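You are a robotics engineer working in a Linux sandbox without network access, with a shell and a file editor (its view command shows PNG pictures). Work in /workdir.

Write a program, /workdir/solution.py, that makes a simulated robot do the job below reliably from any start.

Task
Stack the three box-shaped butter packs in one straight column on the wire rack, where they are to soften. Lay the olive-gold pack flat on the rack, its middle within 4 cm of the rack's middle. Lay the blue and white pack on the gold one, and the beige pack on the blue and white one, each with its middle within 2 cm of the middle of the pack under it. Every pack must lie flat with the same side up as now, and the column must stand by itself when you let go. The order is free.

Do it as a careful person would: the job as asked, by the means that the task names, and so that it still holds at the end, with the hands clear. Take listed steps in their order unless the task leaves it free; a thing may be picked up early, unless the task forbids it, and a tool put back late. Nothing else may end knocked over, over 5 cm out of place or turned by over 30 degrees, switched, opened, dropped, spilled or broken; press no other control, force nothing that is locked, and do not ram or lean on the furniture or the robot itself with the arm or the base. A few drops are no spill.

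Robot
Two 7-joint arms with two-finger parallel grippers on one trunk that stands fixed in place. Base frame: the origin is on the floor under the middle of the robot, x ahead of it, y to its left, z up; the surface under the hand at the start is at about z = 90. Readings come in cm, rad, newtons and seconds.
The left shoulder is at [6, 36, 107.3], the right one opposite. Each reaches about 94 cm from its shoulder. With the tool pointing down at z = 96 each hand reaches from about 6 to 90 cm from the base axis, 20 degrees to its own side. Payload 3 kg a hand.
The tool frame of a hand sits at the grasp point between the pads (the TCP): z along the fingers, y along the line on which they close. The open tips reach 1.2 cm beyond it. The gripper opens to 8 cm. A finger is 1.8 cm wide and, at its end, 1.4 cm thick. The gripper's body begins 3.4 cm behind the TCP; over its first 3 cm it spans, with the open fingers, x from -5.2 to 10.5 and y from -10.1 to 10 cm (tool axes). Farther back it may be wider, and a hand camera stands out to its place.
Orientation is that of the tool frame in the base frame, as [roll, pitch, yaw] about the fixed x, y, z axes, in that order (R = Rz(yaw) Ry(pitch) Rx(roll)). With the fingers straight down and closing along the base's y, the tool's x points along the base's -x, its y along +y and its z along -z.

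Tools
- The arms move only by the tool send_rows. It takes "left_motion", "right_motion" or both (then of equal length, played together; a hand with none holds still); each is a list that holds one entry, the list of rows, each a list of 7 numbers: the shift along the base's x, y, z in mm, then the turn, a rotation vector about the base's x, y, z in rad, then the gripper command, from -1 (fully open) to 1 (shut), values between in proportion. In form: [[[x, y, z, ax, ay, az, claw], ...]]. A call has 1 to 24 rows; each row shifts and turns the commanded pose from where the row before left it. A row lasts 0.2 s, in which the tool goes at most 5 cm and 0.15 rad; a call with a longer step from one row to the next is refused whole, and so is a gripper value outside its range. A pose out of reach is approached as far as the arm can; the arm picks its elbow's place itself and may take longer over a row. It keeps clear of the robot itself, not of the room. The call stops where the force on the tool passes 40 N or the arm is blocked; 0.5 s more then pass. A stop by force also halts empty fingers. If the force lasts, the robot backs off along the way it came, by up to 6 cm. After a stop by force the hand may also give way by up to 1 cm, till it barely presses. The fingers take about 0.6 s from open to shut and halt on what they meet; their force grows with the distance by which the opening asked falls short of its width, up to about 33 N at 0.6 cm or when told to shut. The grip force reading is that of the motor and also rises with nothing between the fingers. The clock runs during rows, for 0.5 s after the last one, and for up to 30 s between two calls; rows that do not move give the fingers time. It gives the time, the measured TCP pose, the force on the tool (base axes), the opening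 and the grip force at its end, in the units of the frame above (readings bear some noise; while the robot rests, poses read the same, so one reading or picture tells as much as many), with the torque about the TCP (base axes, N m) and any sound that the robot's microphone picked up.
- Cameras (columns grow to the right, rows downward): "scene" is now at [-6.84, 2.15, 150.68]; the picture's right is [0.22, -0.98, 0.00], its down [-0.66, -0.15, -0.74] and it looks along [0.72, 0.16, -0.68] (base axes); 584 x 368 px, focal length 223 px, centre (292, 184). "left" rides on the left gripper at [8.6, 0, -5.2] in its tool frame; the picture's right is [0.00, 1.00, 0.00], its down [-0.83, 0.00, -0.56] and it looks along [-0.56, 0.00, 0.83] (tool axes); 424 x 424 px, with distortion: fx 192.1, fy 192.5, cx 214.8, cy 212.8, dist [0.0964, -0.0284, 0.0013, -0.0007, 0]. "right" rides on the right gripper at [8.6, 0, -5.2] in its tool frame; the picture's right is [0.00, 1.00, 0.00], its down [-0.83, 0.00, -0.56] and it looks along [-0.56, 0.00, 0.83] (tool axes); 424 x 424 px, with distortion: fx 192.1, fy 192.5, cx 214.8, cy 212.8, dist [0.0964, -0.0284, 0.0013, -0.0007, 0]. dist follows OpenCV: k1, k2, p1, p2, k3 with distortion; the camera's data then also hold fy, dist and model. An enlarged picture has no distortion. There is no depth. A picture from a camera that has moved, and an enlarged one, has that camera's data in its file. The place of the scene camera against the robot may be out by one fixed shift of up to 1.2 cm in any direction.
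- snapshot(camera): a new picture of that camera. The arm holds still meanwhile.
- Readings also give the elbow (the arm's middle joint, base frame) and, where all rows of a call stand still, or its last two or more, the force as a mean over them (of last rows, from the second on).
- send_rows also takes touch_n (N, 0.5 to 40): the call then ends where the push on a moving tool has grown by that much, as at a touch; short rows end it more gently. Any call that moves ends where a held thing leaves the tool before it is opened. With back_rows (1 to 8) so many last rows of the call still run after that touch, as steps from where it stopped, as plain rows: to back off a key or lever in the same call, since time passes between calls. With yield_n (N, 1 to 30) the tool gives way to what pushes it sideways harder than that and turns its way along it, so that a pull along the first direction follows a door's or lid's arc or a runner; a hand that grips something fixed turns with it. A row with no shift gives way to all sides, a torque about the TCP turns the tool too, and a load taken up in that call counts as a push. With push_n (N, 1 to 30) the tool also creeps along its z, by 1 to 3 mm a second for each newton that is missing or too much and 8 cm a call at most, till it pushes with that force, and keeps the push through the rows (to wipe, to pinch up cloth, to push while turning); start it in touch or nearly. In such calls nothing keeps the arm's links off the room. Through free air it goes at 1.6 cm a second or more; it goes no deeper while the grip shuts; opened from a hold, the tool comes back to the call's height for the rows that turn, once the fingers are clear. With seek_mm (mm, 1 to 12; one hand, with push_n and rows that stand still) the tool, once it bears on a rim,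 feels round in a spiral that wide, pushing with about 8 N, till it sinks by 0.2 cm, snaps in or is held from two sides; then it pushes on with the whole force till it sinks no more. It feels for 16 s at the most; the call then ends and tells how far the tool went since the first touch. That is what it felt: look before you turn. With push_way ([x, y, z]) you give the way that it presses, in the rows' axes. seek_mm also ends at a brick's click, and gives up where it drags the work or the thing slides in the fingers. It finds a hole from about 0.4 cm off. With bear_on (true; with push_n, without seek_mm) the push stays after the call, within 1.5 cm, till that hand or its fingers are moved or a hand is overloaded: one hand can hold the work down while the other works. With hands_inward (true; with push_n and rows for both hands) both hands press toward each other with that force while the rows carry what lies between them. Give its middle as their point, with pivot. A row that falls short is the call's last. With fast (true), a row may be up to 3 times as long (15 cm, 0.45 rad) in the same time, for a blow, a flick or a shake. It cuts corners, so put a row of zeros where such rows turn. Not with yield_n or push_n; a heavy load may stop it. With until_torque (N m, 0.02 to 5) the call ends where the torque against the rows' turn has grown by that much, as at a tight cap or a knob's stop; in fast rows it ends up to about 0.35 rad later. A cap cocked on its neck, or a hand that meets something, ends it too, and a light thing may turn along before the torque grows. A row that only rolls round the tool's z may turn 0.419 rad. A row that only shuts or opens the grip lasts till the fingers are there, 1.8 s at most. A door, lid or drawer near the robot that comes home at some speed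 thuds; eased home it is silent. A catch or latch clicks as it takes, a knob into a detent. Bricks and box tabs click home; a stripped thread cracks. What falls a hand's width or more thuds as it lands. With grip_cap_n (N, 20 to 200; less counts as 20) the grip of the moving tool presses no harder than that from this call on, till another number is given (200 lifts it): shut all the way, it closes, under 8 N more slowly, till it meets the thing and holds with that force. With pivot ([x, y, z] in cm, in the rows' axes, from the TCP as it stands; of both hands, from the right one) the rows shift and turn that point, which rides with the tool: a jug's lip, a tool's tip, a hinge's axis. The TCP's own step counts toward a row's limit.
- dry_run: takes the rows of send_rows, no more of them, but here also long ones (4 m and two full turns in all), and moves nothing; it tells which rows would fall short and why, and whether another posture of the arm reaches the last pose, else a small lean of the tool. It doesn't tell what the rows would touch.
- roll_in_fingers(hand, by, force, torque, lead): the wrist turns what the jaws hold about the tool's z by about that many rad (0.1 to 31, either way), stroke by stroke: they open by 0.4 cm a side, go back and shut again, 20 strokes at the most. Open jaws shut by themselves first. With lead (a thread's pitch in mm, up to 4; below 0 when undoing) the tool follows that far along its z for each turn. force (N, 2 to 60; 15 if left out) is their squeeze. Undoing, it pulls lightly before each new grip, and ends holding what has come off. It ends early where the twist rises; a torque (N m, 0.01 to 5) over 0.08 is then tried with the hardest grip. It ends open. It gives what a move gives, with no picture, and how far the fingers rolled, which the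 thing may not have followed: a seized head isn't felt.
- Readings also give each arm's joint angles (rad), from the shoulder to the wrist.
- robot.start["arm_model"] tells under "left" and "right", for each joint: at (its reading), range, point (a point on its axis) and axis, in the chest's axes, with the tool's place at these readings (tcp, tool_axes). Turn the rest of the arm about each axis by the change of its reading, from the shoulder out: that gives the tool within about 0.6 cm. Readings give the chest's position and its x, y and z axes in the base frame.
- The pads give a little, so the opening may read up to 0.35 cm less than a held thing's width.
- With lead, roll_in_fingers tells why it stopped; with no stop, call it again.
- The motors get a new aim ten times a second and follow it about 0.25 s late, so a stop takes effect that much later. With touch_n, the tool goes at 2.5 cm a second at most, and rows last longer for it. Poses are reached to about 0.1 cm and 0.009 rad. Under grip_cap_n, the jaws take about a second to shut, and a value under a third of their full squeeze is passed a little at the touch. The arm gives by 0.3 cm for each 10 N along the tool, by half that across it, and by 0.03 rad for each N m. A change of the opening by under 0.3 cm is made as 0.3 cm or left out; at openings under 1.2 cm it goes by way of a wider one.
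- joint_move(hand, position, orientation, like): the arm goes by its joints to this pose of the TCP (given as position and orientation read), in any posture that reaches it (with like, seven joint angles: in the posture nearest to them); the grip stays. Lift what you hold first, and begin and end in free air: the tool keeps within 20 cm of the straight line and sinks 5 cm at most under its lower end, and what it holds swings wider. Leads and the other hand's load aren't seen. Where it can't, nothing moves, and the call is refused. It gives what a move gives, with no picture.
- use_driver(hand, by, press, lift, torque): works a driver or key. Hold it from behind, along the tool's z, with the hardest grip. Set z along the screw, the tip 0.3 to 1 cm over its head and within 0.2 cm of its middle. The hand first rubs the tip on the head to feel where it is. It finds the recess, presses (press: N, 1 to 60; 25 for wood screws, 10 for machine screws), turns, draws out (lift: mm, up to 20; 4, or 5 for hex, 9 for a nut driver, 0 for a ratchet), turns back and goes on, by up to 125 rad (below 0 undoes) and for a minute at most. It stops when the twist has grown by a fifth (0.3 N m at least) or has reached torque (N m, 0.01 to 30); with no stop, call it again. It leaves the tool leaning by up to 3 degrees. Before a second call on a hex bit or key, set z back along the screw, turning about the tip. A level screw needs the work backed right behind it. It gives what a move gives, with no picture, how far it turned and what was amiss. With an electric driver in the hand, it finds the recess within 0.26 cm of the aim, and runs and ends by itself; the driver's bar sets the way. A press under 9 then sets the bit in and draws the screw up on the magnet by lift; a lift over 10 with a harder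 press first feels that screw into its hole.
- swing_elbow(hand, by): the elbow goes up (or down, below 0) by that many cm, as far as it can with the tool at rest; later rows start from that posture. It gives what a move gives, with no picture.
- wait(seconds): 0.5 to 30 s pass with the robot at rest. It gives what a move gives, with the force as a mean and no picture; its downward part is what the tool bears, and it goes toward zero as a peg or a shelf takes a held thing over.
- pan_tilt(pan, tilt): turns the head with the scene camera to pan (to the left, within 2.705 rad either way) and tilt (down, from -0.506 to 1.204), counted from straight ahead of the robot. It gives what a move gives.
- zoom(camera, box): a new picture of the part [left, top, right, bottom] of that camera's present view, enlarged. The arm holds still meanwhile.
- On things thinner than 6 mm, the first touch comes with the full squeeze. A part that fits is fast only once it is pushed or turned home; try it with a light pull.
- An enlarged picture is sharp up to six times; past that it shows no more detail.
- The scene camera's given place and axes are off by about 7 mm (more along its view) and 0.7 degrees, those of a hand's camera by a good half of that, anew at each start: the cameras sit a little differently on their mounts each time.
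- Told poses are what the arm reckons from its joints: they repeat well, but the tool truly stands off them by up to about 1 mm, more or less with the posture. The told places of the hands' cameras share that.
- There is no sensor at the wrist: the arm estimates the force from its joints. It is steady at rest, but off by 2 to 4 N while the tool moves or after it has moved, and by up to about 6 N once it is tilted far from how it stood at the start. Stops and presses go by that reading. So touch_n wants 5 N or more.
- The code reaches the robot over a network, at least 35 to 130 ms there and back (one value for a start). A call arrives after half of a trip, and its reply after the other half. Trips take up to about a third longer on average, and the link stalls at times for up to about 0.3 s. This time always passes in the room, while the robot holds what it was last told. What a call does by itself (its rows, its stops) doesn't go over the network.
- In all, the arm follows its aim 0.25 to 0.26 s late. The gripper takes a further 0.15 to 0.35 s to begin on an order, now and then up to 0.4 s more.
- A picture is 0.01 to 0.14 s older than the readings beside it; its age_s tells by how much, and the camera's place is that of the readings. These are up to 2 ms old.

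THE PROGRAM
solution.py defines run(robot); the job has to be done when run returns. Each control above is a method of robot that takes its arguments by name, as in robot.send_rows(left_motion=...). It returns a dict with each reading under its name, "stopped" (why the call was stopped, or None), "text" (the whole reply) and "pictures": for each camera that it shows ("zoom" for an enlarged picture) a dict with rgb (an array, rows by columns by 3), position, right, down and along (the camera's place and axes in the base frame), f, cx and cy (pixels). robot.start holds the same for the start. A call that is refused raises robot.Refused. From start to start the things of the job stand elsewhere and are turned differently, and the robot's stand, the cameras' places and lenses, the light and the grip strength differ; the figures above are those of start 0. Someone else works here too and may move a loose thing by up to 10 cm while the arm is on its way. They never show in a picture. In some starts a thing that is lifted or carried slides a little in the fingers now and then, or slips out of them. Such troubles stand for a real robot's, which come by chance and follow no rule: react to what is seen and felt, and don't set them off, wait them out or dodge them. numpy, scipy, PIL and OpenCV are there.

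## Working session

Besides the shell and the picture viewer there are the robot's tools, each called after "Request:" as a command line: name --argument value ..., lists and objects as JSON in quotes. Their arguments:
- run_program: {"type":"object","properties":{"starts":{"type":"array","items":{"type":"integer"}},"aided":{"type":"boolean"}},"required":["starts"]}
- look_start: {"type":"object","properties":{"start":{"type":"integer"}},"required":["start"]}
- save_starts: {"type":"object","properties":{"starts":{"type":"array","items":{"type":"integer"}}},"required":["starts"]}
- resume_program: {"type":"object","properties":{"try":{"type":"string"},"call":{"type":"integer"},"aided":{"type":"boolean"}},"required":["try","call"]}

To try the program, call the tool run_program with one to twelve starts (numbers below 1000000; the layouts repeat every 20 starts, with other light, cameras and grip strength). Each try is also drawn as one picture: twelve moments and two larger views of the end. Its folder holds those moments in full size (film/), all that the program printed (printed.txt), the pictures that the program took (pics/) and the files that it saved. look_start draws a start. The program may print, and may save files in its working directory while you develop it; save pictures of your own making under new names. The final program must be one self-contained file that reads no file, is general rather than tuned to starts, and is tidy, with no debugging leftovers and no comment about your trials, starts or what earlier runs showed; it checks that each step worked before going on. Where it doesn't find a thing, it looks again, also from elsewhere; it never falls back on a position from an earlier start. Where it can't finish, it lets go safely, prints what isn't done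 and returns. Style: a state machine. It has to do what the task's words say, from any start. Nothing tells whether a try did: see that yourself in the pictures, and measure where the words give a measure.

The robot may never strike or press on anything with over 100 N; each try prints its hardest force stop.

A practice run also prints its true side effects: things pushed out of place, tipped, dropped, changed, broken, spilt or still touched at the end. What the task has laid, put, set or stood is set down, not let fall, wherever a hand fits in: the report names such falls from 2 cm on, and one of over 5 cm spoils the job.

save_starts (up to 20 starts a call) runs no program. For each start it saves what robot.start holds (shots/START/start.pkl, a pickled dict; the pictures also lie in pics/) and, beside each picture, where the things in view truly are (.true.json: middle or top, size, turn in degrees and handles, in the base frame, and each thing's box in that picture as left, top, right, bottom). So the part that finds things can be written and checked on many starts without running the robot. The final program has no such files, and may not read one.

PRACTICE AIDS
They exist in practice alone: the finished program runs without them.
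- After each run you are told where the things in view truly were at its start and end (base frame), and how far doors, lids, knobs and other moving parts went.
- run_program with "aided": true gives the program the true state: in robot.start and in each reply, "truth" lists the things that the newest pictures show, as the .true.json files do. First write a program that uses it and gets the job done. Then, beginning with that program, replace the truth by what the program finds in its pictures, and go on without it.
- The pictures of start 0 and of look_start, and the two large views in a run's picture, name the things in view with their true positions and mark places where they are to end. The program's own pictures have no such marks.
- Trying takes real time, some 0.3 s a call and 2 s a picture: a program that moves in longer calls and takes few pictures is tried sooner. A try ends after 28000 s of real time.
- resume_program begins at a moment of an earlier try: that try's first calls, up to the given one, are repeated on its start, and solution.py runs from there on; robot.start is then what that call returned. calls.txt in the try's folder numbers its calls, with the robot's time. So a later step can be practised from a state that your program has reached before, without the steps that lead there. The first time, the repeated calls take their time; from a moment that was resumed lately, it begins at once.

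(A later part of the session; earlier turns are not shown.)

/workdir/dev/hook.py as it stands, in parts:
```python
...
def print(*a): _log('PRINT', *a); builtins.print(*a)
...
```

View /workdir/dev/final_ends.png

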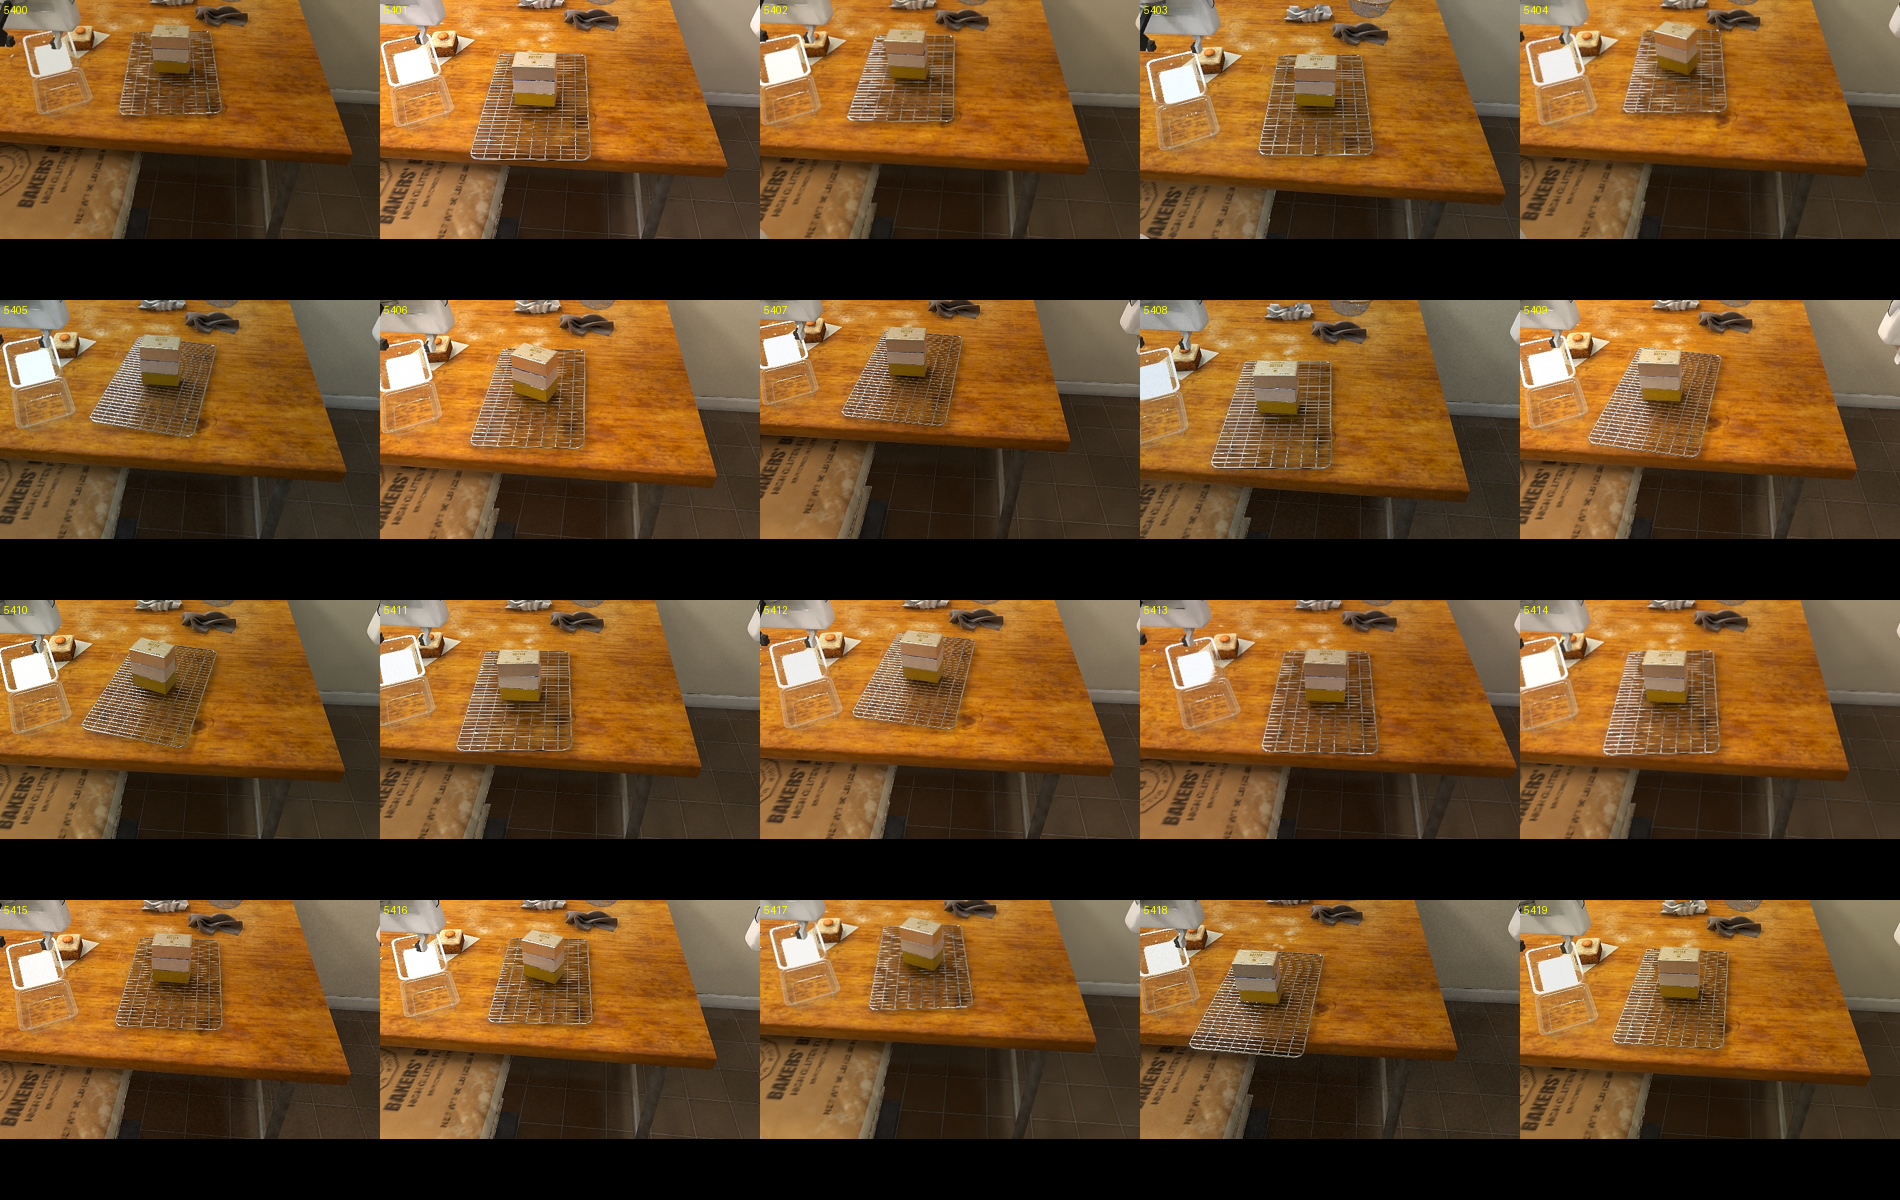

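View /workdir/dev/touch5401.png

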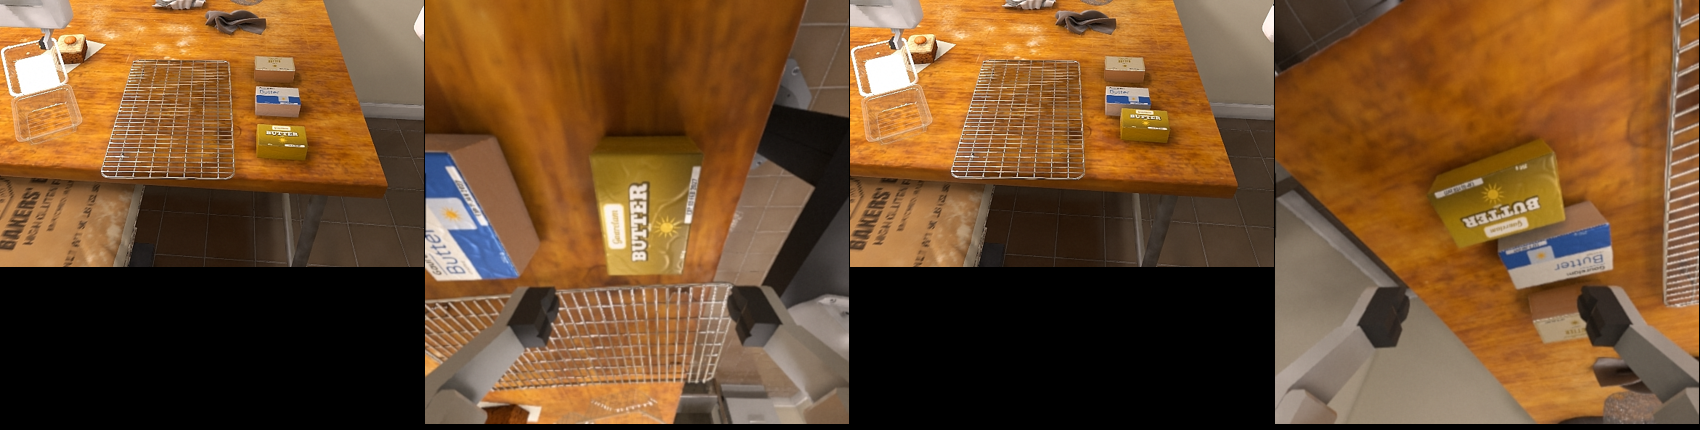

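View /workdir/runs/029_start5418/film.png

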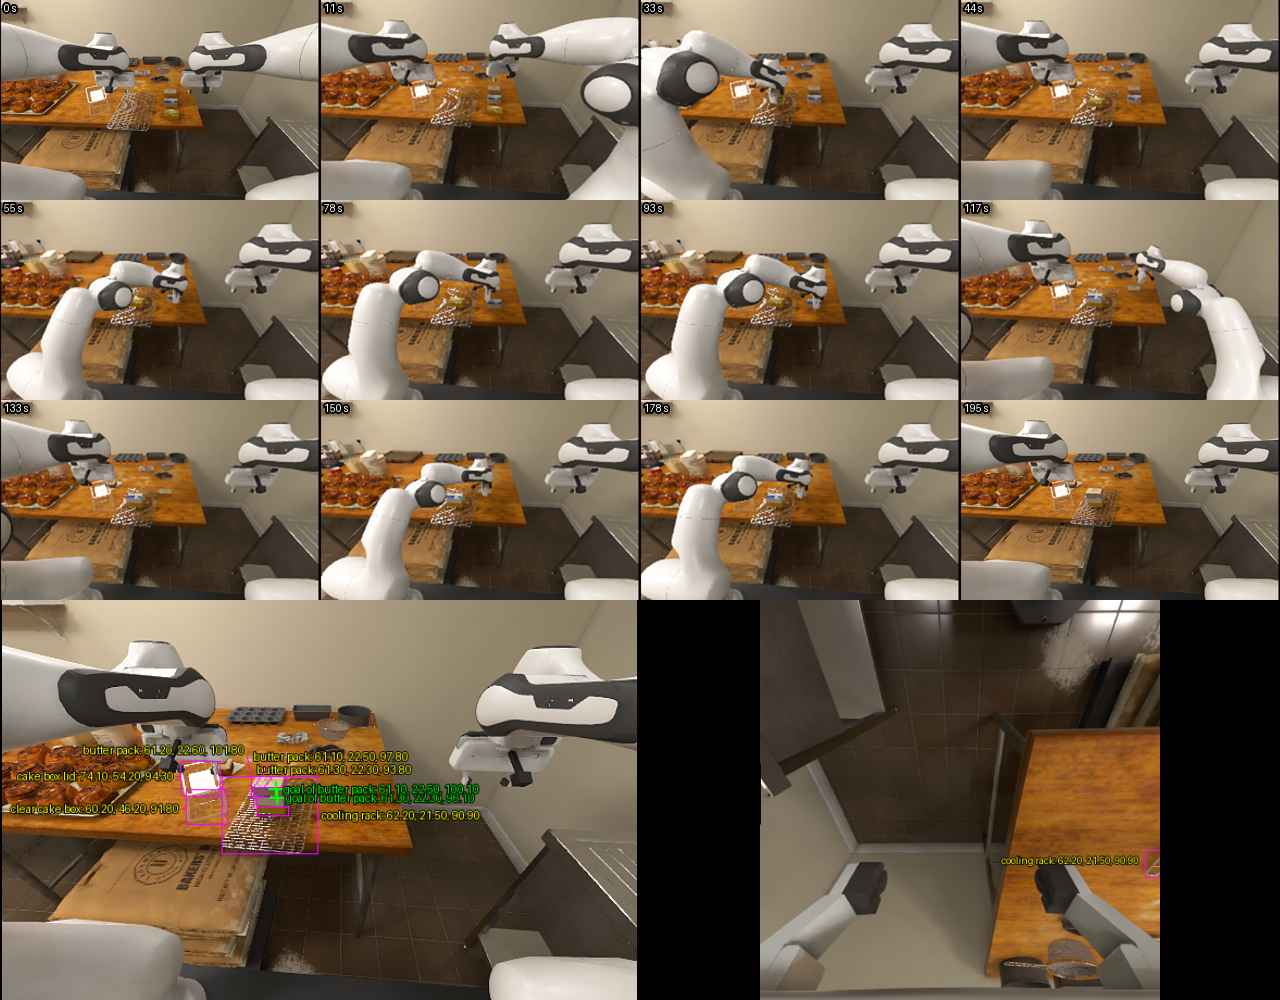

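```bash
cd /workdir && python3 - <<'E'
from PIL import Image, ImageDraw
import glob
ds=[glob.glob('runs/02[89]_start%d'%s)[0] for s in (5400,5402,5406,5408,5412,5413,5416,5418,5419)]
W,H=215,150
n=max(len(glob.glob(d+'/pics/*_zoom.png'))-1 for d in ds)
sheet=Image.new('RGB',(W*n,H*len(ds)))
for r,d in enumerate(ds):
    for c,p in enumerate(sorted(glob.glob(d+'/pics/*_zoom.png'))[1:]):
        im=Image.open(p).convert('RGB'); w,h=im.size
        im=im.crop((int(w*.22),int(h*.03),int(w*.80),int(h*.68))).resize((W,H),Image.LANCZOS)
        ImageDraw.Draw(im).text((3,3),d[-4:]+' '+p.split('/')[-1][:3],fill=(255,255,0))
        sheet.paste(im,(c*W,r*H))
sheet.save('dev/final_slips.png'); print(sheet.size)
ps=['runs/029_start5418/pics/%s.png'%n for n in ('043_zoom','048_left','055_zoom','057_left')]
s=Image.new('RGB',(1700,430)); x=0
for p in ps:
    im=Image.open(p).convert('RGB'); im.thumbnail((424,424)); s.paste(im,(x,0)); x+=425
s.save('dev/touch5418.png')
E
md5sum solution.py runs/029_start5419/solution.py; grep -n "open(\|truth\|pickle\|np.load\|imread\|imwrite" solution.py
```

```text
(1720, 1350)
48a739709041655a17f1a889fe4f6f30  solution.py
48a739709041655a17f1a889fe4f6f30  runs/029_start5419/solution.py
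```

View /workdir/dev/final_slips.png

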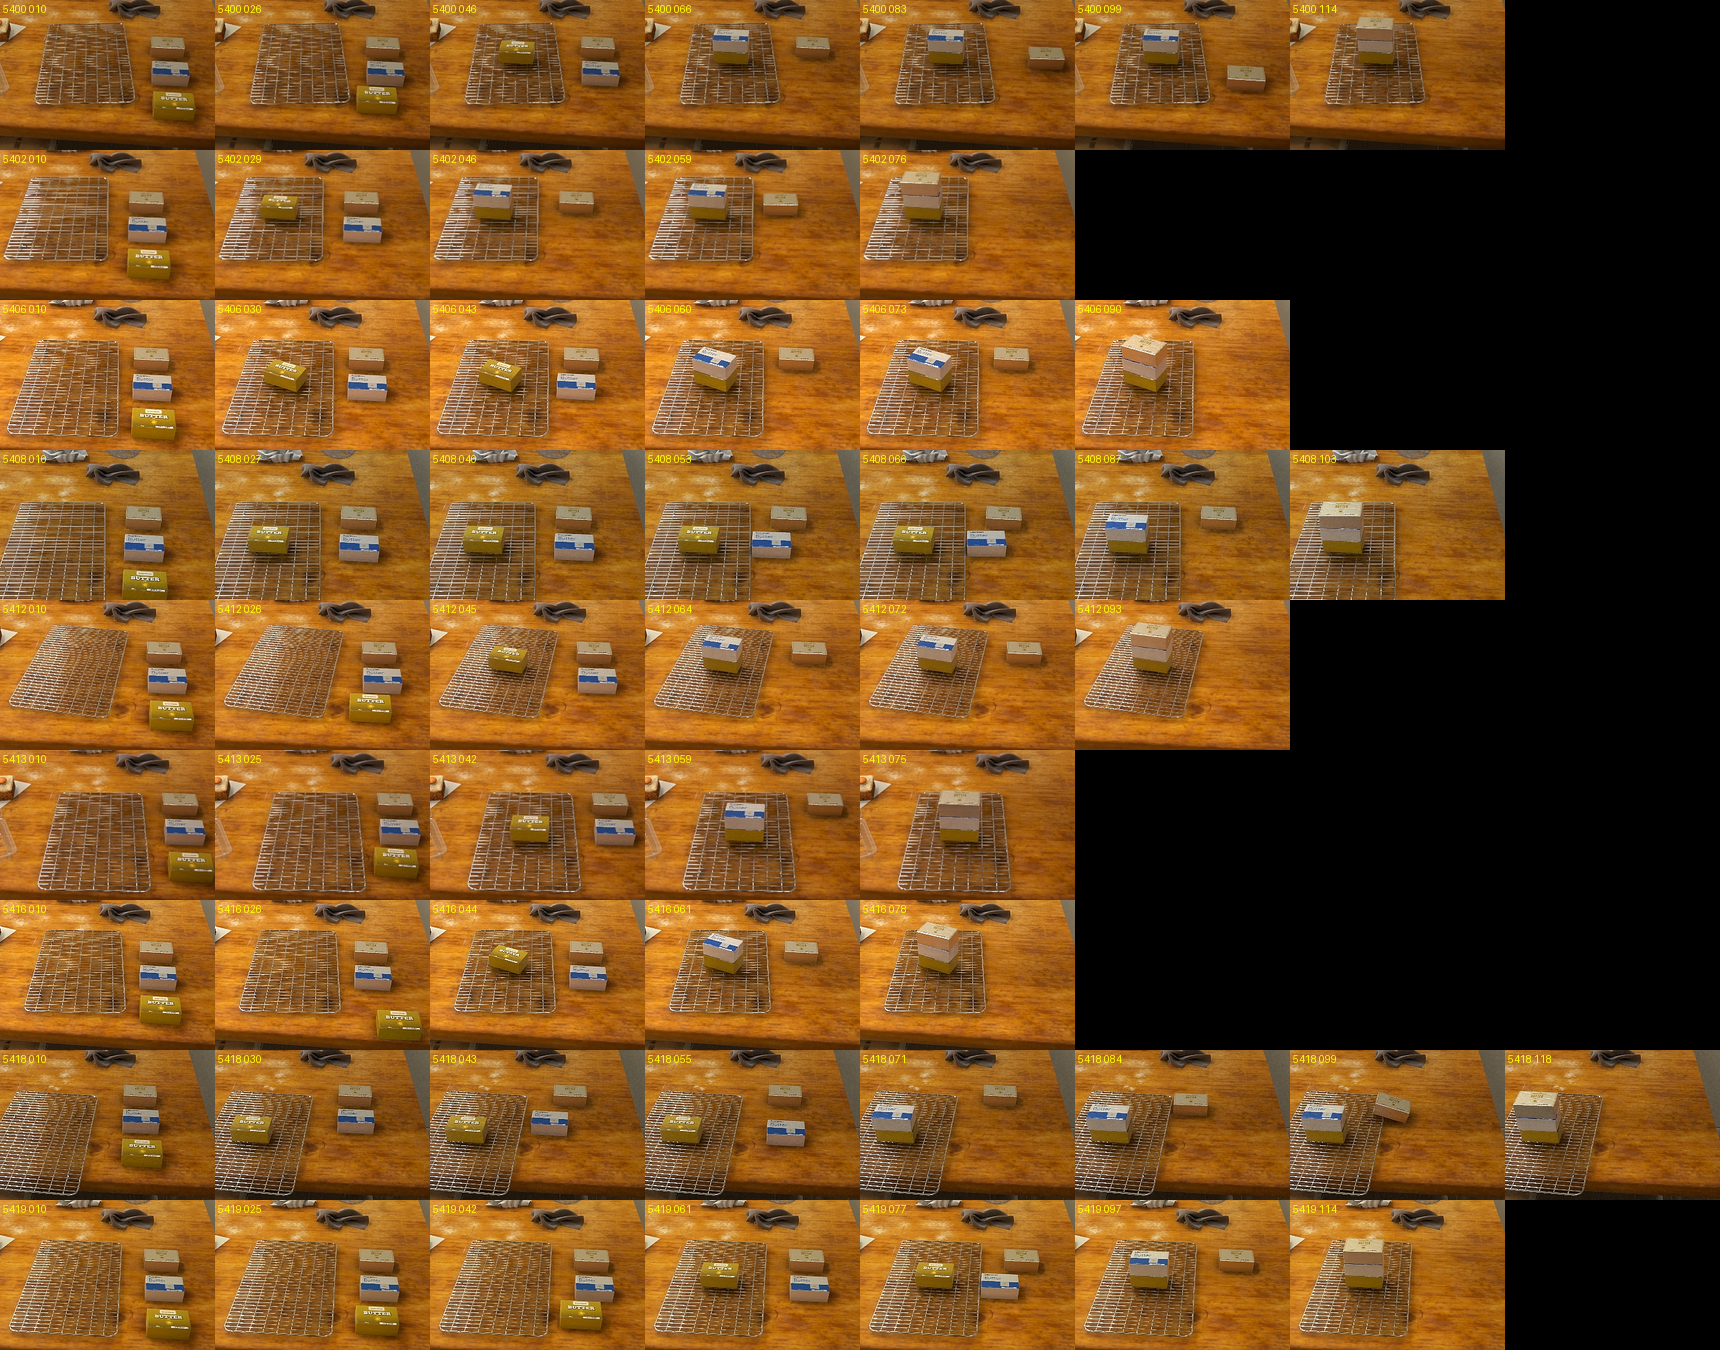

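View /workdir/dev/touch5418.png

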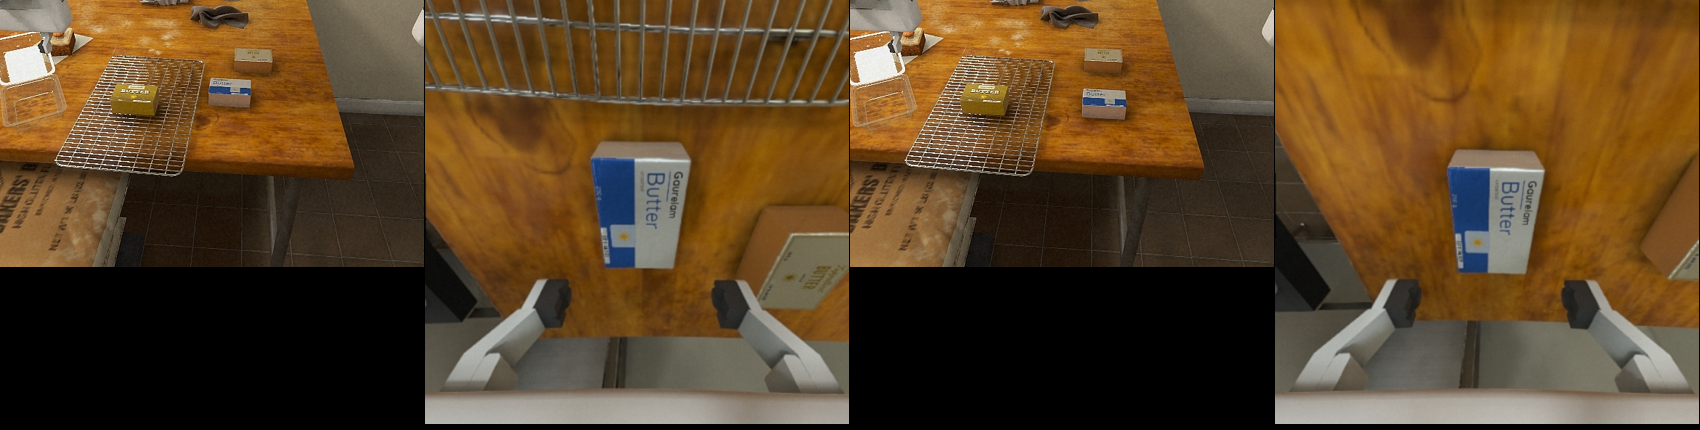

